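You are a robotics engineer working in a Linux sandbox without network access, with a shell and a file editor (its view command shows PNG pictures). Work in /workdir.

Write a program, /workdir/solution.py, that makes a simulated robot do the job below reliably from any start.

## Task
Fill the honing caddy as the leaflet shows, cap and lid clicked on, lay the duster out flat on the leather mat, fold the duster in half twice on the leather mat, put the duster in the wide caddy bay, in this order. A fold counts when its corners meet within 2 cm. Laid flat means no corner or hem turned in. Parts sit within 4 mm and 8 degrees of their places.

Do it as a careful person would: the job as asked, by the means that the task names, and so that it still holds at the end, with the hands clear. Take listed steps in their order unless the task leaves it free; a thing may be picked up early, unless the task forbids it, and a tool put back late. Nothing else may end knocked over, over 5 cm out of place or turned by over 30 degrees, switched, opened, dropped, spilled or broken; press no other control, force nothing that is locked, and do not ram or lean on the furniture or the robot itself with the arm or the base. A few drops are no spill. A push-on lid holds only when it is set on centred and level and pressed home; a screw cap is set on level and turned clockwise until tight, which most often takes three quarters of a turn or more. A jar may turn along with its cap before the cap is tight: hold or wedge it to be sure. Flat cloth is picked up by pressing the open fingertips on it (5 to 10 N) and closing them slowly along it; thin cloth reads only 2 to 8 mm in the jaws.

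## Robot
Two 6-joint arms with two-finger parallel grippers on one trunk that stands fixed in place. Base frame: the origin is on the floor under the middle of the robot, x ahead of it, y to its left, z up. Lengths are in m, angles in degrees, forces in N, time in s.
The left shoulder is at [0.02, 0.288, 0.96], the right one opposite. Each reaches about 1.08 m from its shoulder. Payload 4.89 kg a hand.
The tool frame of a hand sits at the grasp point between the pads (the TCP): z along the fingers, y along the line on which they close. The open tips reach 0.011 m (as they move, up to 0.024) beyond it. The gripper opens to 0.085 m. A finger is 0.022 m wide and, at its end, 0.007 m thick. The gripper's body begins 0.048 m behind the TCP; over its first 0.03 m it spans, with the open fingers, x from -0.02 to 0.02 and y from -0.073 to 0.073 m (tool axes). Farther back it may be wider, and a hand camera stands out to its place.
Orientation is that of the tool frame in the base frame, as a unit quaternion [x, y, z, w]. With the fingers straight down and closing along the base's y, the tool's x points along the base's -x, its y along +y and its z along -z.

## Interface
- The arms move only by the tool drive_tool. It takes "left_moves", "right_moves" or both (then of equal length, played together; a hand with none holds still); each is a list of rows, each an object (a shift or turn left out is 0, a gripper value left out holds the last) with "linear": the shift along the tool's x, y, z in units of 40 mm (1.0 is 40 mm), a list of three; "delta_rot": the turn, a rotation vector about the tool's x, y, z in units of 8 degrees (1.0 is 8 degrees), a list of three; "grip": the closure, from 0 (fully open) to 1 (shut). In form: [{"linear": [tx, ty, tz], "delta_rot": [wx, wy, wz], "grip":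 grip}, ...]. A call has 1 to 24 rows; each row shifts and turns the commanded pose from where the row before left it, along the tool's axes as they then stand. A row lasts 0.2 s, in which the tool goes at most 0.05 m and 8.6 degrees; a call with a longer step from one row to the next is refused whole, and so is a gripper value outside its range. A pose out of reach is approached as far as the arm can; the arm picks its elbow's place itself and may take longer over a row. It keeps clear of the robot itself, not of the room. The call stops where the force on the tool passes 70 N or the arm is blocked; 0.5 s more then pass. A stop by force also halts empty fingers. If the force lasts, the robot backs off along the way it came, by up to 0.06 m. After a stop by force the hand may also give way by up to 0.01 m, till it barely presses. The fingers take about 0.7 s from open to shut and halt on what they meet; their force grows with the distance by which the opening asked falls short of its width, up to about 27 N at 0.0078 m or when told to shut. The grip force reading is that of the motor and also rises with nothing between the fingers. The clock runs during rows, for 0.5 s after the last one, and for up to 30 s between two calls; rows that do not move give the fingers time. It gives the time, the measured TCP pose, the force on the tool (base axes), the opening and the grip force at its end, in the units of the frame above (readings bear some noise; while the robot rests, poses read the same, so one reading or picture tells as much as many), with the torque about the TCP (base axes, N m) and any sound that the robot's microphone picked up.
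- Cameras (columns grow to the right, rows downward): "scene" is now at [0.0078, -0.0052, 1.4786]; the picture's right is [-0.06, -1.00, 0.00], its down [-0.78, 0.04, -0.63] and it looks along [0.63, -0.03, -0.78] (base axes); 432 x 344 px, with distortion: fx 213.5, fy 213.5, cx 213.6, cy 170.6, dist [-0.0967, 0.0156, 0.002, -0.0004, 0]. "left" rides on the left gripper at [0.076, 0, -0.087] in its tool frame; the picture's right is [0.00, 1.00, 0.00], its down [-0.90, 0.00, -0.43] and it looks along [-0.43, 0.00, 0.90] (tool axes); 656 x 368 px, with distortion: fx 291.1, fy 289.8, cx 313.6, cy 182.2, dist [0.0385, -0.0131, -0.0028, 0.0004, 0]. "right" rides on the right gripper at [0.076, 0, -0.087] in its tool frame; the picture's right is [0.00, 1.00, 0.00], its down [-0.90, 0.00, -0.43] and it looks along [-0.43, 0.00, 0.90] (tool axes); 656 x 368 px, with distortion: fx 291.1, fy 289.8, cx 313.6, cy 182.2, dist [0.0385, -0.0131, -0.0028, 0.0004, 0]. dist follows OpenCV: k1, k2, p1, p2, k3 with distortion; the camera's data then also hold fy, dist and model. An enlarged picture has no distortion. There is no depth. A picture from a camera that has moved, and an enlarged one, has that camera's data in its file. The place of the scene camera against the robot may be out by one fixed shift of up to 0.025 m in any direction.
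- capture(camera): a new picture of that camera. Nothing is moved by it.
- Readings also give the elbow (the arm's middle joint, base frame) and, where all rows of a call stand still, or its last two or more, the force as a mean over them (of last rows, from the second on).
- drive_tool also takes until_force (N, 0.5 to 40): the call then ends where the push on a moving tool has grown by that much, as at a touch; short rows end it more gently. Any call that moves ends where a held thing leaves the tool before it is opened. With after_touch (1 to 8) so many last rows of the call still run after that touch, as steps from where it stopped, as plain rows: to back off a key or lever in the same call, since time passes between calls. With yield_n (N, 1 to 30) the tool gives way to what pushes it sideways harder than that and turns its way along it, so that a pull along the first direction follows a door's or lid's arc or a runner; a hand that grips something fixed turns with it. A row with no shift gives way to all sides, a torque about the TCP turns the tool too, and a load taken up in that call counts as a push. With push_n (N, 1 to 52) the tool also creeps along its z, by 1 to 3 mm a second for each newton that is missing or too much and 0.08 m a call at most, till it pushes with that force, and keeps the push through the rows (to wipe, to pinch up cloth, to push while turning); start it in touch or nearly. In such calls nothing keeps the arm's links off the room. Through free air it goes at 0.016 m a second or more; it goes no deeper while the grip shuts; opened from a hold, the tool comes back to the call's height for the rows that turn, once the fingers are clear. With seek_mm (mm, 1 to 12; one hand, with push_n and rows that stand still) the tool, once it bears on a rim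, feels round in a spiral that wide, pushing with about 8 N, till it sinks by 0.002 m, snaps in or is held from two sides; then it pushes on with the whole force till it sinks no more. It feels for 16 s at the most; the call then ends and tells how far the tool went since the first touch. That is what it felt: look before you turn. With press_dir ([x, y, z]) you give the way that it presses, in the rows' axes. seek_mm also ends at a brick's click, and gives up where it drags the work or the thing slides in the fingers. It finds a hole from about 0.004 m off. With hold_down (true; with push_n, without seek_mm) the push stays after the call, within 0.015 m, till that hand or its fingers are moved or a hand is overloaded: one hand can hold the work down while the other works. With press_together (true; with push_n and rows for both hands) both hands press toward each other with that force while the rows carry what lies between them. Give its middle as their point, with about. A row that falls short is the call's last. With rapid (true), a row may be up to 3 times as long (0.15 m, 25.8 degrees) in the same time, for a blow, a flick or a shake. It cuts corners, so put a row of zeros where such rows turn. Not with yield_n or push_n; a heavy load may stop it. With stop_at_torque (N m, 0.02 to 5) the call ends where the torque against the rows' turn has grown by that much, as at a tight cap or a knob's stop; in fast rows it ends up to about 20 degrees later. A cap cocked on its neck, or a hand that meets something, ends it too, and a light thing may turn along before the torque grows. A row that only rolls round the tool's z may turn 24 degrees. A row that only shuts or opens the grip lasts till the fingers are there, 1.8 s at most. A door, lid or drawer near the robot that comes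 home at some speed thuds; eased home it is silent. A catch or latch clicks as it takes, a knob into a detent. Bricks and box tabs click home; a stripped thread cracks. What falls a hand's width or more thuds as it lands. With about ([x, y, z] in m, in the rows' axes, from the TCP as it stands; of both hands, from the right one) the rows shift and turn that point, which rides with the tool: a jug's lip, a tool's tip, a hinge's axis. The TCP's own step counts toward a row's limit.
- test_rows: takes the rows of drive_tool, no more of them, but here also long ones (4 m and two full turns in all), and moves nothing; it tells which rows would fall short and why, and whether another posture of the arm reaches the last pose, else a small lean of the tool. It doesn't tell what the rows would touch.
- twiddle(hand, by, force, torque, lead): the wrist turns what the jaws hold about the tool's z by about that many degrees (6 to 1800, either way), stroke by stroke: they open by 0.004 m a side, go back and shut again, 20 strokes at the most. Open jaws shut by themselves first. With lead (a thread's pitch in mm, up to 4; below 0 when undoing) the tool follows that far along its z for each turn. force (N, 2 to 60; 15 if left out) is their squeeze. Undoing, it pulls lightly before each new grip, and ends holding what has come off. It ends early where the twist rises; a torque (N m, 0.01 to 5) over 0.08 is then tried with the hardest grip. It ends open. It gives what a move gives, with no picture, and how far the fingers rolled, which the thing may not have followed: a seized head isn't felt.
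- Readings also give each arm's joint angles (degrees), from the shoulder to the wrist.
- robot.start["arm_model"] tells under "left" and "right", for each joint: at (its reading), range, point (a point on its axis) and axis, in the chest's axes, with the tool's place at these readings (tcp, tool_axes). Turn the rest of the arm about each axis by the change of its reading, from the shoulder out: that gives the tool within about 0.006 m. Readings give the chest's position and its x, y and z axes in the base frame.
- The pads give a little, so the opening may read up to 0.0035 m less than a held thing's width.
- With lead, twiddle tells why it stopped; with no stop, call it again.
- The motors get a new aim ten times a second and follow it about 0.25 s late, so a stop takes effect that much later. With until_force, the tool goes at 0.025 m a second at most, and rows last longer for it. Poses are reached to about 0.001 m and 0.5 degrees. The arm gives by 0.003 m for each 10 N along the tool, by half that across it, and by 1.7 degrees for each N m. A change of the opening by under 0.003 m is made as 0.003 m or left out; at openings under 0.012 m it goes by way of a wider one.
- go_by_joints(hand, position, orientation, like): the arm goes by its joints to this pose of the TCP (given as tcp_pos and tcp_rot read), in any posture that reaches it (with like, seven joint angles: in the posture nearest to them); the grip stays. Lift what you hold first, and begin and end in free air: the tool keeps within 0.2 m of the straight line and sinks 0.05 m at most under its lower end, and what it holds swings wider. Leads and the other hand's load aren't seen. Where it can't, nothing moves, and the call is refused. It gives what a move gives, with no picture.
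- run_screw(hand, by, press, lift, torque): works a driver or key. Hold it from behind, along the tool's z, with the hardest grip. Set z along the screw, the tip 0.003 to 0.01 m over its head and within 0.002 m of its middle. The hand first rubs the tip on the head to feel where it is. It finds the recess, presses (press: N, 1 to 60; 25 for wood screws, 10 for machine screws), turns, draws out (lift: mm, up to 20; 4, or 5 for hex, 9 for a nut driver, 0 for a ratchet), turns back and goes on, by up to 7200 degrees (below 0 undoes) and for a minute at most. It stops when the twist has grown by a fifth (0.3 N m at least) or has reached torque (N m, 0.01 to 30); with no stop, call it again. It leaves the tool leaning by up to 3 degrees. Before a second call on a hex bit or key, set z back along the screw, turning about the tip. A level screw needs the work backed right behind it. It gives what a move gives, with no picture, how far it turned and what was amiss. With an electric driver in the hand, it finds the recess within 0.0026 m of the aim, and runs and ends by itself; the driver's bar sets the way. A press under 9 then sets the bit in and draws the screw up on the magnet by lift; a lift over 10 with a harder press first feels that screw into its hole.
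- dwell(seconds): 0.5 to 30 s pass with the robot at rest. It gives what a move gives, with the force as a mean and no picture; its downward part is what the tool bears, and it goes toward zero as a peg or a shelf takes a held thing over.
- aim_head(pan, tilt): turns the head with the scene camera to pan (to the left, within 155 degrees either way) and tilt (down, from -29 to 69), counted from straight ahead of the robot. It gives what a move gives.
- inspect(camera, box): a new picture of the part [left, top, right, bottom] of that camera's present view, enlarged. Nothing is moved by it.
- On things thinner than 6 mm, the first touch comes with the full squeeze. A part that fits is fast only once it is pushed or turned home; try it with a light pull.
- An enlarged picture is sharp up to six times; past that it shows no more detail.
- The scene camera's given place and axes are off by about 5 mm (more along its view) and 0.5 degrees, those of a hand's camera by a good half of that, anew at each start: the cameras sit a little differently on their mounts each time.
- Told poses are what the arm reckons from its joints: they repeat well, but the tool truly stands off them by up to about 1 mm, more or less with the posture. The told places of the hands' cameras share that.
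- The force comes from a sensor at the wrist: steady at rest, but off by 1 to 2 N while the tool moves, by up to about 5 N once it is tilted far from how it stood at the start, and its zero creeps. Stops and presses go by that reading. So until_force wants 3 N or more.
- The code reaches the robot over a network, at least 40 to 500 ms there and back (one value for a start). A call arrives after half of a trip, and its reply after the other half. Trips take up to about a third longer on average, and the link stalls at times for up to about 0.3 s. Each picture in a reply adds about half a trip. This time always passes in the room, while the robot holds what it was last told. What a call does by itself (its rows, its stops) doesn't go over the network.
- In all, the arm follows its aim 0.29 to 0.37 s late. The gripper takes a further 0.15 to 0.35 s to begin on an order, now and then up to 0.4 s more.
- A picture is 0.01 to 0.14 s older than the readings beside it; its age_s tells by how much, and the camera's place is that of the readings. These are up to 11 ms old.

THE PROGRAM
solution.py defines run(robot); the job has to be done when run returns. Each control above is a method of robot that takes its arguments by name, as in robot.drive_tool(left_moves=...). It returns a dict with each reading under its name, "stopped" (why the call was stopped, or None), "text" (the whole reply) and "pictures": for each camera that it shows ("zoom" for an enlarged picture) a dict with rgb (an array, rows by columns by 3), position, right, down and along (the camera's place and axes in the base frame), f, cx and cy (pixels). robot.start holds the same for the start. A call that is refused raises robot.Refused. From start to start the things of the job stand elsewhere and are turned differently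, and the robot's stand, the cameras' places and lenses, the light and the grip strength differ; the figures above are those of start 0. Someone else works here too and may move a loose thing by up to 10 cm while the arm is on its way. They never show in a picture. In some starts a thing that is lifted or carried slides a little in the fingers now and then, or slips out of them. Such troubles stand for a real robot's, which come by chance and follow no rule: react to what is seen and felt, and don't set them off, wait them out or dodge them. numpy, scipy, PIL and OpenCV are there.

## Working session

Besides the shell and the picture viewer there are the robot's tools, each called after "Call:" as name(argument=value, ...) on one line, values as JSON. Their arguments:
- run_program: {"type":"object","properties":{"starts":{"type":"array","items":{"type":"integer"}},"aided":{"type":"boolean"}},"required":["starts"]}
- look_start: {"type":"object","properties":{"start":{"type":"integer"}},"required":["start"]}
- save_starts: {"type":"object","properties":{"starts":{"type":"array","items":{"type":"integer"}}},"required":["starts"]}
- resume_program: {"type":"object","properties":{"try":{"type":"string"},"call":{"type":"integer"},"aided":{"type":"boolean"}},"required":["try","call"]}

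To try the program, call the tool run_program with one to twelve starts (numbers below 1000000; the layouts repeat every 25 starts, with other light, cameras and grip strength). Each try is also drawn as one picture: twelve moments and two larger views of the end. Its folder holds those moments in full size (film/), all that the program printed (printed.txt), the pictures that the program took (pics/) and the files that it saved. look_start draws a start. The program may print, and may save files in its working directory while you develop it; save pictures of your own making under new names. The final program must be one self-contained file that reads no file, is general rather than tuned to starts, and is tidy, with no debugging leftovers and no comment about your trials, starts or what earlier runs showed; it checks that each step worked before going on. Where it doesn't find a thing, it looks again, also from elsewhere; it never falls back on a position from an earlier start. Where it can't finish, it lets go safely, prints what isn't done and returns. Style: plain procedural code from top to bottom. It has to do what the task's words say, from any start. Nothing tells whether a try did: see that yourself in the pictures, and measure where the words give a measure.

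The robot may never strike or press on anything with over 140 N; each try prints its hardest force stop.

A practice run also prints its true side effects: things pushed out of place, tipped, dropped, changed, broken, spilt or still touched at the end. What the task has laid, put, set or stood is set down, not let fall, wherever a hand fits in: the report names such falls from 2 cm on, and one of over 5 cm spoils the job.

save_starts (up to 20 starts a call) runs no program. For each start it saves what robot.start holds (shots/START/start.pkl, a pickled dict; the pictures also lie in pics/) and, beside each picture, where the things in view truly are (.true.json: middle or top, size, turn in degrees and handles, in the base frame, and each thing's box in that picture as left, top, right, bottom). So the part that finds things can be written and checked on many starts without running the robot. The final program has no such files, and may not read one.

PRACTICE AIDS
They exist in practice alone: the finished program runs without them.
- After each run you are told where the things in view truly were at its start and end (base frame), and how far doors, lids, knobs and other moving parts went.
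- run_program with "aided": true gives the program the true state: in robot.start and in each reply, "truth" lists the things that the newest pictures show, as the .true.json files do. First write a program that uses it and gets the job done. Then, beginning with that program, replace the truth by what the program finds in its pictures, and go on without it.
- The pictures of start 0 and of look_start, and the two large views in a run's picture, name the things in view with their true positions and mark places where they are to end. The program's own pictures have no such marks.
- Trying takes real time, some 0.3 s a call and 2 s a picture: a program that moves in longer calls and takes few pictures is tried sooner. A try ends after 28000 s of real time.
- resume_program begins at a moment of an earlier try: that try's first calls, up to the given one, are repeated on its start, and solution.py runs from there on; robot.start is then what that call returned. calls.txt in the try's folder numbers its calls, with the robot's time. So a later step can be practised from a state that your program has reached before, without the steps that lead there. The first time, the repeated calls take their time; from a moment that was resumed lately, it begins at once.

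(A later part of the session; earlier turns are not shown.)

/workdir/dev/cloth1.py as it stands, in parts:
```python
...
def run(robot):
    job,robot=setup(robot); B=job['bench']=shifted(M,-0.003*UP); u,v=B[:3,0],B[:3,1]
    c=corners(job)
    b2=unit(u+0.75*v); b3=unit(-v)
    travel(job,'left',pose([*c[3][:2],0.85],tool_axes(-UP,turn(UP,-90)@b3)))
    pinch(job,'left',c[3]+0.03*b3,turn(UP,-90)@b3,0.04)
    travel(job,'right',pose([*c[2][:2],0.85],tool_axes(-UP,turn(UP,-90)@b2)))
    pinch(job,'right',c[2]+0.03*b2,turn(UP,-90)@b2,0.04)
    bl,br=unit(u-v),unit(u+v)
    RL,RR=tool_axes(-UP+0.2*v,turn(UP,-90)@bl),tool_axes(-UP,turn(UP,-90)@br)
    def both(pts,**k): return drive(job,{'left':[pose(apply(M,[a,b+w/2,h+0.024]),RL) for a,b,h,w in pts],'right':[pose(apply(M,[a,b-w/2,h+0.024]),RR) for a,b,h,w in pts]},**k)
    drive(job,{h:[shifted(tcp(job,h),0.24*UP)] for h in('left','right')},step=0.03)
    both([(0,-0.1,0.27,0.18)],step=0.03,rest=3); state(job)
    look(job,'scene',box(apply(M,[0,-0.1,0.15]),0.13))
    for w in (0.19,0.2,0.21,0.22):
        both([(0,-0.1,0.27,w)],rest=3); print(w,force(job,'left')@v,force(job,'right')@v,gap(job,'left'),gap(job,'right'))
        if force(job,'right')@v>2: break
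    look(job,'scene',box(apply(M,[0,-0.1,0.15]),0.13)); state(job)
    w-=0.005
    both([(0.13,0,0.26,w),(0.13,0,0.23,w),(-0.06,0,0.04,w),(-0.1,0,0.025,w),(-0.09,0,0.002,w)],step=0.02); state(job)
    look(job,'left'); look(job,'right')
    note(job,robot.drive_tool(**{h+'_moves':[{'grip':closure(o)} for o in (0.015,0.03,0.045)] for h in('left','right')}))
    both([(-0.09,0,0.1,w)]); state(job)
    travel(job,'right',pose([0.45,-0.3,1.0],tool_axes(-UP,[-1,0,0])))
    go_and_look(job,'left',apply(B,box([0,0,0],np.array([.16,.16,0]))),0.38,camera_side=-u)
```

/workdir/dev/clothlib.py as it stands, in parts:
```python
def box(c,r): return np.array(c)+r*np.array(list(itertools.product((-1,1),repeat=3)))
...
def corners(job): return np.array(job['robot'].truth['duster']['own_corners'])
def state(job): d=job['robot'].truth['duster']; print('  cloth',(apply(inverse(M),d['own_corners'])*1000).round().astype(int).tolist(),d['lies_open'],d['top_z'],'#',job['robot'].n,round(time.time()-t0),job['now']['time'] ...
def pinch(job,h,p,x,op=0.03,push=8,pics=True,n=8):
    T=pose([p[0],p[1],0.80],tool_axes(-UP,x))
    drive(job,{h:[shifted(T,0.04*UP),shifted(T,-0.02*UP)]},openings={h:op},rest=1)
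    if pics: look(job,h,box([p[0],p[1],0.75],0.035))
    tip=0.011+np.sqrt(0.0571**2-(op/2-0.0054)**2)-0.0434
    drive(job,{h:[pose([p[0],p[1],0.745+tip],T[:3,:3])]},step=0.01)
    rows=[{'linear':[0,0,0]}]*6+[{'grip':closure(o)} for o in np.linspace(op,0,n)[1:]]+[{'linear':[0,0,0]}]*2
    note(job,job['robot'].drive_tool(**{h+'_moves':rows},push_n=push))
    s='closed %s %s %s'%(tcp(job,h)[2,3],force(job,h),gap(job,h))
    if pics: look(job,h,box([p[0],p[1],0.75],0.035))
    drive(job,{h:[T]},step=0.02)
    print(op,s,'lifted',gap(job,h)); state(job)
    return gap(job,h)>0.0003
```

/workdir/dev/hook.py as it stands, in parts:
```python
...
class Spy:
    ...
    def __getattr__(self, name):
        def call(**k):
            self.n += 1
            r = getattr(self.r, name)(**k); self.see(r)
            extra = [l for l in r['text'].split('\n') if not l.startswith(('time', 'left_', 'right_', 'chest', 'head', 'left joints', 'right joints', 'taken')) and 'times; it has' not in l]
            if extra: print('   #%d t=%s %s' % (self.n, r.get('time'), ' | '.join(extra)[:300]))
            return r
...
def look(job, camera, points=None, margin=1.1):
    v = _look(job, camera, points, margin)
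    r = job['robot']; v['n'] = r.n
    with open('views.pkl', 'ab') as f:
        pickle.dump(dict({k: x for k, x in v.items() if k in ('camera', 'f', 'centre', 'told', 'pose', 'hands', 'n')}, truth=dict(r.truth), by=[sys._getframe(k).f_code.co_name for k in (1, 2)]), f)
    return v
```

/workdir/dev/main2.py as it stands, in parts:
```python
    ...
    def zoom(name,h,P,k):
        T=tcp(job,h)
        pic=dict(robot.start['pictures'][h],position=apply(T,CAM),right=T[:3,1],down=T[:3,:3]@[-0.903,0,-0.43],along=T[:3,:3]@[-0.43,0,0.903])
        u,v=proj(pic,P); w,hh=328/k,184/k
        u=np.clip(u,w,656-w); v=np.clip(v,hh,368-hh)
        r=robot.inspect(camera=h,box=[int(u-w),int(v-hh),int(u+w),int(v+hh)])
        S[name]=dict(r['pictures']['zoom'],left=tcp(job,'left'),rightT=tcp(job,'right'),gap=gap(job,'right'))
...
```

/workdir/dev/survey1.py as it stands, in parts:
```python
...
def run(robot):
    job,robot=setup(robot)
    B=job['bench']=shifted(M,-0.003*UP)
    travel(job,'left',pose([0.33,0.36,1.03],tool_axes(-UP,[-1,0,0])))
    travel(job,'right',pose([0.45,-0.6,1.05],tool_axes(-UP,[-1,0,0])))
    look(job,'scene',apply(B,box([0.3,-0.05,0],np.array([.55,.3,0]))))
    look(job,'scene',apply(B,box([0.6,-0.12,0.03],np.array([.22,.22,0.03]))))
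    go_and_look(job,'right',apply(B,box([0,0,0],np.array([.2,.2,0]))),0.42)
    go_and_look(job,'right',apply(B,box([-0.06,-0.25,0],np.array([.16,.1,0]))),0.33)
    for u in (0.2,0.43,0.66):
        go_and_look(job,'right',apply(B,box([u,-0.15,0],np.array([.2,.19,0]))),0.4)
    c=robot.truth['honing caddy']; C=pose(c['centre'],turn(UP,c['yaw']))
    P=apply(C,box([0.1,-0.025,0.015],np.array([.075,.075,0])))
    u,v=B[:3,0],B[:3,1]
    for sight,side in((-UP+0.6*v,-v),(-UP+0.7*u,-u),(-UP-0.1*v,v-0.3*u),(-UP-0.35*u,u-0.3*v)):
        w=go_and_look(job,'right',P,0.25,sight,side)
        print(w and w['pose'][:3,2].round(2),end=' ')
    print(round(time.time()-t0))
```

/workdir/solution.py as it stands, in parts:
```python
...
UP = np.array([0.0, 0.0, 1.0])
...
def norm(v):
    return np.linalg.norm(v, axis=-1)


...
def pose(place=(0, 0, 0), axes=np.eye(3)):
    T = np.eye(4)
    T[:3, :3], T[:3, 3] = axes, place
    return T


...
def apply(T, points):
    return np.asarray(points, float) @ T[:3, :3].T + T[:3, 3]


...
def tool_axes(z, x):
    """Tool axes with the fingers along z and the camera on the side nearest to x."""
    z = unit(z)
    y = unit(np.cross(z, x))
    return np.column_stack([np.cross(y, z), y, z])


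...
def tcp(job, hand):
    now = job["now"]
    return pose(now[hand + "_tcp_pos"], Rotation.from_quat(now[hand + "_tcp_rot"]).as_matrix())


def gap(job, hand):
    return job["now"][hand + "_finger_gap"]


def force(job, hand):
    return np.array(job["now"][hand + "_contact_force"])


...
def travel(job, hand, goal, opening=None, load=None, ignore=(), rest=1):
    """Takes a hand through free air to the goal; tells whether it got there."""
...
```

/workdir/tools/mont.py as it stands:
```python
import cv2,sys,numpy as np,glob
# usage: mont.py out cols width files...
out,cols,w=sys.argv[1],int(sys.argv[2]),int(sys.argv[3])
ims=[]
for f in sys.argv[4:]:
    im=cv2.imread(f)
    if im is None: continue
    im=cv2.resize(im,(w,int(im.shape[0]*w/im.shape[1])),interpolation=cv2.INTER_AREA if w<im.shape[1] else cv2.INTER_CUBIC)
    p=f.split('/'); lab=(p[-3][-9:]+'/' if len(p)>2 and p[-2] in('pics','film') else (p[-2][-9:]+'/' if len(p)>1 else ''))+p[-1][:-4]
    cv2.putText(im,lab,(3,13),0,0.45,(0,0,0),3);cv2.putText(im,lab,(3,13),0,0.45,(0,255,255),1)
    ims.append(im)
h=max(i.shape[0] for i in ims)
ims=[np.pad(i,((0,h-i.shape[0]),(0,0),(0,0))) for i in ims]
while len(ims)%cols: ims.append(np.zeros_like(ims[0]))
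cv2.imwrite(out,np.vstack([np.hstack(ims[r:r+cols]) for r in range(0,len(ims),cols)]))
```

View /workdir/pics/m1.png

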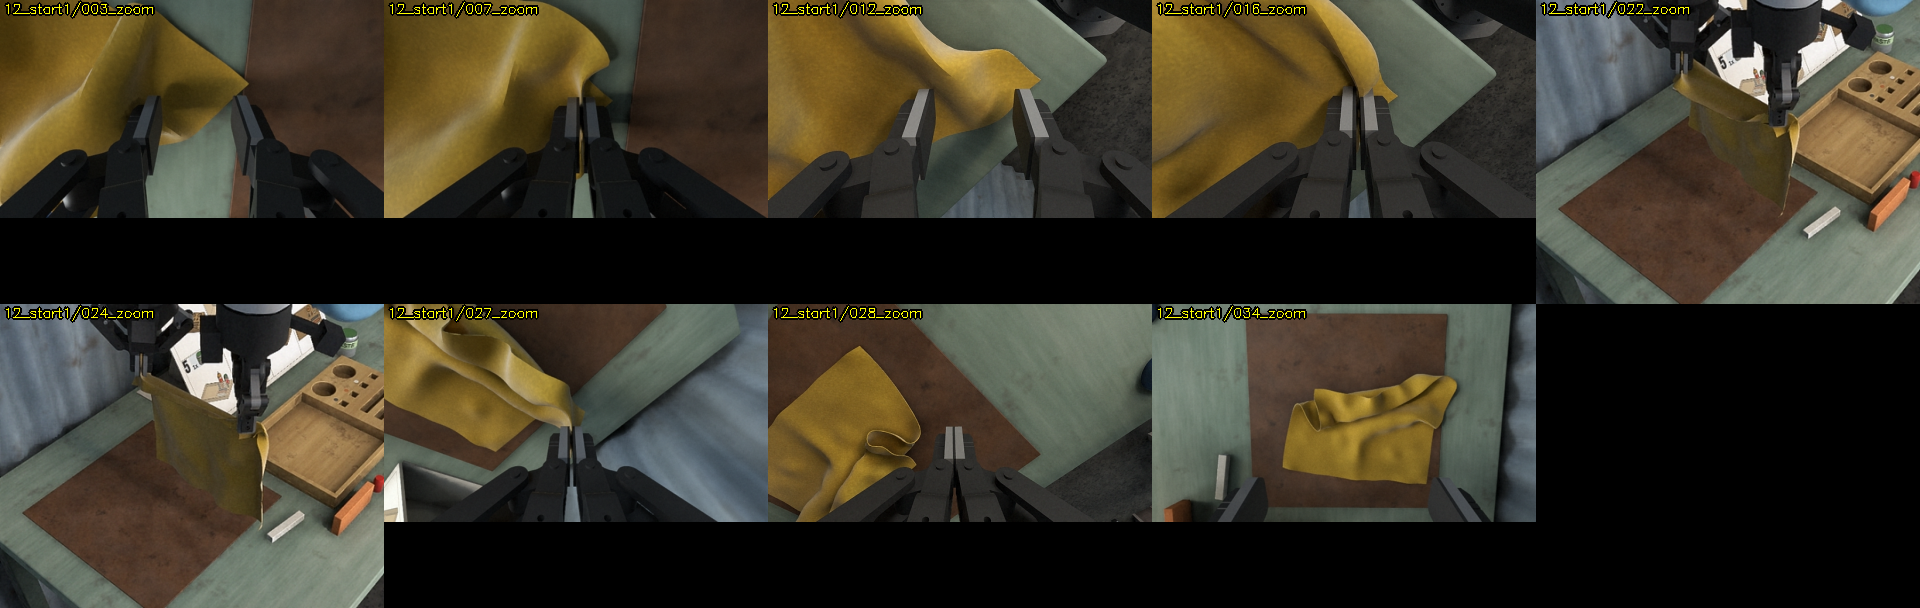

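```bash
cd /workdir
python3 - <<'E'
s=open('dev/cloth1.py').read()
s=s.replace("0.04)\n","0.04,pics=False)\n")
i=s.index("    both([(0,-0.1,0.27,0.18)]"); j=s.index("    both([(0.13,0,0.26")
s=s[:i]+'''    both([(0,-0.1,0.27,0.15)],step=0.03,rest=2); state(job)
    both([(0,-0.1,0.27,0.22)],step=0.0015,until_force=3)
    w=norm((tcp(job,'left')-tcp(job,'right'))[:3,3]); print(w,force(job,'left')@v,force(job,'right')@v)
    look(job,'scene',box(apply(M,[0,-0.1,0.15]),0.13)); state(job)
    w-=0.005
'''+s[j:]
s=s.replace("(-0.1,0,0.025,w),(-0.09,0,0.002,w)","(-0.105,0,0.025,w),(-0.1,0,0.001,w)").replace("(-0.09,0,0.1,w)","(-0.1,0,0.1,w)").replace("-UP+0.2*v","-UP").replace("(0.13,0,0.26,w),(0.13,0,0.23,w)","(0.11,0,0.25,w),(0.12,0,0.22,w)")
open('dev/cloth1.py','w').write(s)
E
cat src/[abc]_*.py dev/hook.py dev/clothlib.py dev/cloth1.py > solution.py
```

```text
(no output)
```

Call:
run_program(starts=[1], aided=true)

```text
start 1: the program ran to its end; ended at 53 s after 23 calls; force stops 0; side effects: none; picture: runs/013_start1/film.png
truly, at the start (base frame, m): honing caddy middle [0.847, -0.293, 0.755], turned -45.0 degrees; coarse bench stone middle [0.66, -0.403, 0.761], turned -49.0 degrees; coarse slip stone middle [0.792, -0.519, 0.746], turned -135.0 degrees; medium bench stone middle [0.632, -0.27, 0.761], turned -45.0 degrees; medium slip stone middle [0.725, -0.421, 0.746], turned 0.0 degrees; fine bench stone middle [0.805, -0.439, 0.761], turned -49.0 degrees; fine slip stone middle [0.615, -0.158, 0.746], turned -135.0 degrees; brass wire brush middle [0.933, -0.537, 0.746], turned -150.0 degrees; honing oil bottle middle [1.053, -0.534, 0.79], turned -59.0 degrees; polishing paste pot middle [1.097, -0.364, 0.764], turned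 -114.0 degrees; nozzle cap middle [0.69, -0.329, 0.754], turned -67.0 degrees; paste pot lid middle [0.483, -0.183, 0.746], turned -130.0 degrees; duster middle [0.447, -0.09, 0.756], its own corners [[0.536, -0.124, 0.743], [0.486, -0.151, 0.741], [0.323, -0.041, 0.741], [0.515, 0.008, 0.744]], 40% lying open; leather mat top [0.686, 0.056, 0.743], turned -45.0 degrees; wide caddy bay top [0.795, -0.241, 0.748], turned -45.0 degrees
truly, at the end (base frame, m): honing caddy middle [0.847, -0.293, 0.755], turned -45.0 degrees; coarse bench stone middle [0.66, -0.403, 0.761], turned -49.0 degrees; medium bench stone middle [0.632, -0.27, 0.761], turned -45.0 degrees; medium slip stone middle [0.725, -0.421, 0.746], turned 0.0 degrees; fine bench stone middle [0.805, -0.439, 0.761], turned -49.0 degrees; fine slip stone middle [0.615, -0.158, 0.746], turned -135.0 degrees; brass wire brush middle [0.933, -0.537, 0.746], turned -150.0 degrees; honing oil bottle middle [1.053, -0.534, 0.79], turned -59.0 degrees; polishing paste pot middle [1.097, -0.364, 0.764], turned -114.0 degrees; nozzle cap middle [0.69, -0.329, 0.754], turned -67.0 degrees; paste pot lid middle [0.712, -0.055, 0.749], turned -119.0 degrees; duster middle [0.665, 0.07, 0.748], its own corners [[0.719, 0.009, 0.747], [0.707, -0.025, 0.744], [0.542, 0.065, 0.744], [0.66, 0.208, 0.747]], 65% lying open; leather mat top [0.686, 0.056, 0.743], turned -45.0 degrees; wide caddy bay top [0.795, -0.241, 0.748], turned -45.0 degrees; honing caddy leaflet middle [1.074, -0.128, 0.873], turned -45.0 degrees
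0.04 closed 0.7648 [0.5 1.3 9.1] 0.0019 lifted 0.0019
  cloth [[28, -243, 6], [4, -291, -3], [-192, -332, -2], [-95, -171, 15]] 0.42 0.796 # 5 33 11.9
0.04 closed 0.7657 [ 0.6 -1.3  8.1] 0.0037 lifted 0.0019
  cloth [[26, -244, 9], [5, -288, -1], [-168, -310, 14], [-95, -171, 16]] 0.41 0.797 # 10 94 29.4
  cloth [[40, -113, 144], [4, -173, 89], [-4, -177, 253], [-15, -21, 258]] 0.21 1.037 # 12 116 34.6
   #13 t=36.2 stopped in row 4 (right hand): the force on the tool changed by as much as was asked; the commanded pose now lies on the row's line, as far along as the tool got
0.15393911133951635 -2.616295090390226 2.7577164466275352
  cloth [[35, -113, 145], [1, -175, 89], [-5, -179, 253], [-16, -18, 258]] 0.22 1.037 # 14 124 36.2
  cloth [[57, -10, 4], [72, -42, 1], [-101, -83, 1], [-121, 83, 1]] 0.63 0.77 # 16 158 43.7
  cloth [[57, -10, 4], [72, -42, 1], [-108, -95, 1], [-126, 89, 4]] 0.65 0.767 # 20 173 47.8
```

```bash
cd /workdir; R=$(ls -d runs/* | tail -1); python3 tools/mont.py pics/m1.png 4 480 $R/pics/*zoom.png
```

```text
(no output)
```

View /workdir/pics/m1.png

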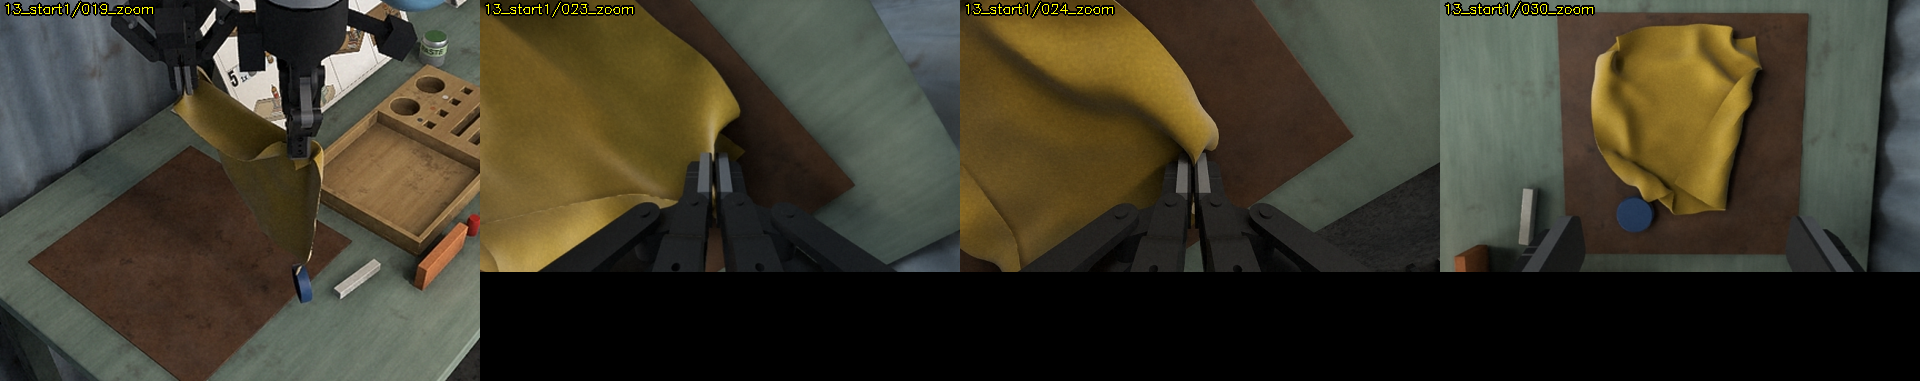

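```bash
cd /workdir
python3 - <<'E'
s=open('dev/survey1.py').read()
s=s.replace("apply(B,box([u,-0.15,0],np.array([.2,.19,0]))),0.4)","apply(B,box([u,-0.15,0],np.array([.2,.2,0]))),0.44,-UP+0.25*B[:3,1])").replace("box([-0.06,-0.25,0],np.array([.16,.1,0]))","box([-0.06,-0.25,0],np.array([.16,.12,0]))")
c=open('dev/cloth1.py').read()
c=c[c.index("    c=corners(job)"):]
c=c.replace("    c=corners(job)","    c=corners(job); op,ins=[(0.03,0.02),(0.024,0.016),(0.04,0.016),(0.03,0.012)][int(robot.start['pictures']['scene']['f']*10)%4]; print(op,ins); travel(job,'right',pose([0.45,-0.35,1.0],tool_axes(-UP,[-1,0,0])))")
c=c.replace("0.03*b","ins*b").replace("0.04,pics","op,pics").replace("0.27,0.15)","0.27,0.14)").replace("0.27,0.22)","0.27,0.23)").replace("step=0.0015","step=0.002").replace("; state(job)\n    both([(0,-0.1,0.27,0.23)","\n    both([(0,-0.1,0.27,0.23)").replace("    look(job,'left'); look(job,'right')\n","").replace("    bl,br=","    if min(gap(job,'left'),gap(job,'right'))<0.0003: return\n    bl,br=")
c=c.replace("(-0.105,0,0.025,w),(-0.1,0,0.001,w)","(-0.115,0,0.02,w),(-0.112,0,0.001,w)").replace("(-0.1,0,0.1,w)","(-0.112,0,0.1,w)").replace("0.13)); state(job)","0.13))")
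open('dev/survey2.py','w').write(s+c)
l=open('dev/clothlib.py').read().replace("print(op,s,'lifted',gap(job,h)); state(job)","print(s,gap(job,h))")
open('dev/clothlib.py','w').write(l)
l=open('dev/hook.py').read().replace("' | '.join(extra)[:300]","' | '.join(extra).replace(\"the force on the tool changed by as much as was asked; the commanded pose now lies on the row's line, as far along as the tool got\",'touch').replace('; the commanded pose is now the measured one','')[:250]")
open('dev/hook.py','w').write(l)
E
cat src/[abc]_*.py dev/hook.py dev/clothlib.py dev/survey2.py > solution.py
```

```text
(no output)
```

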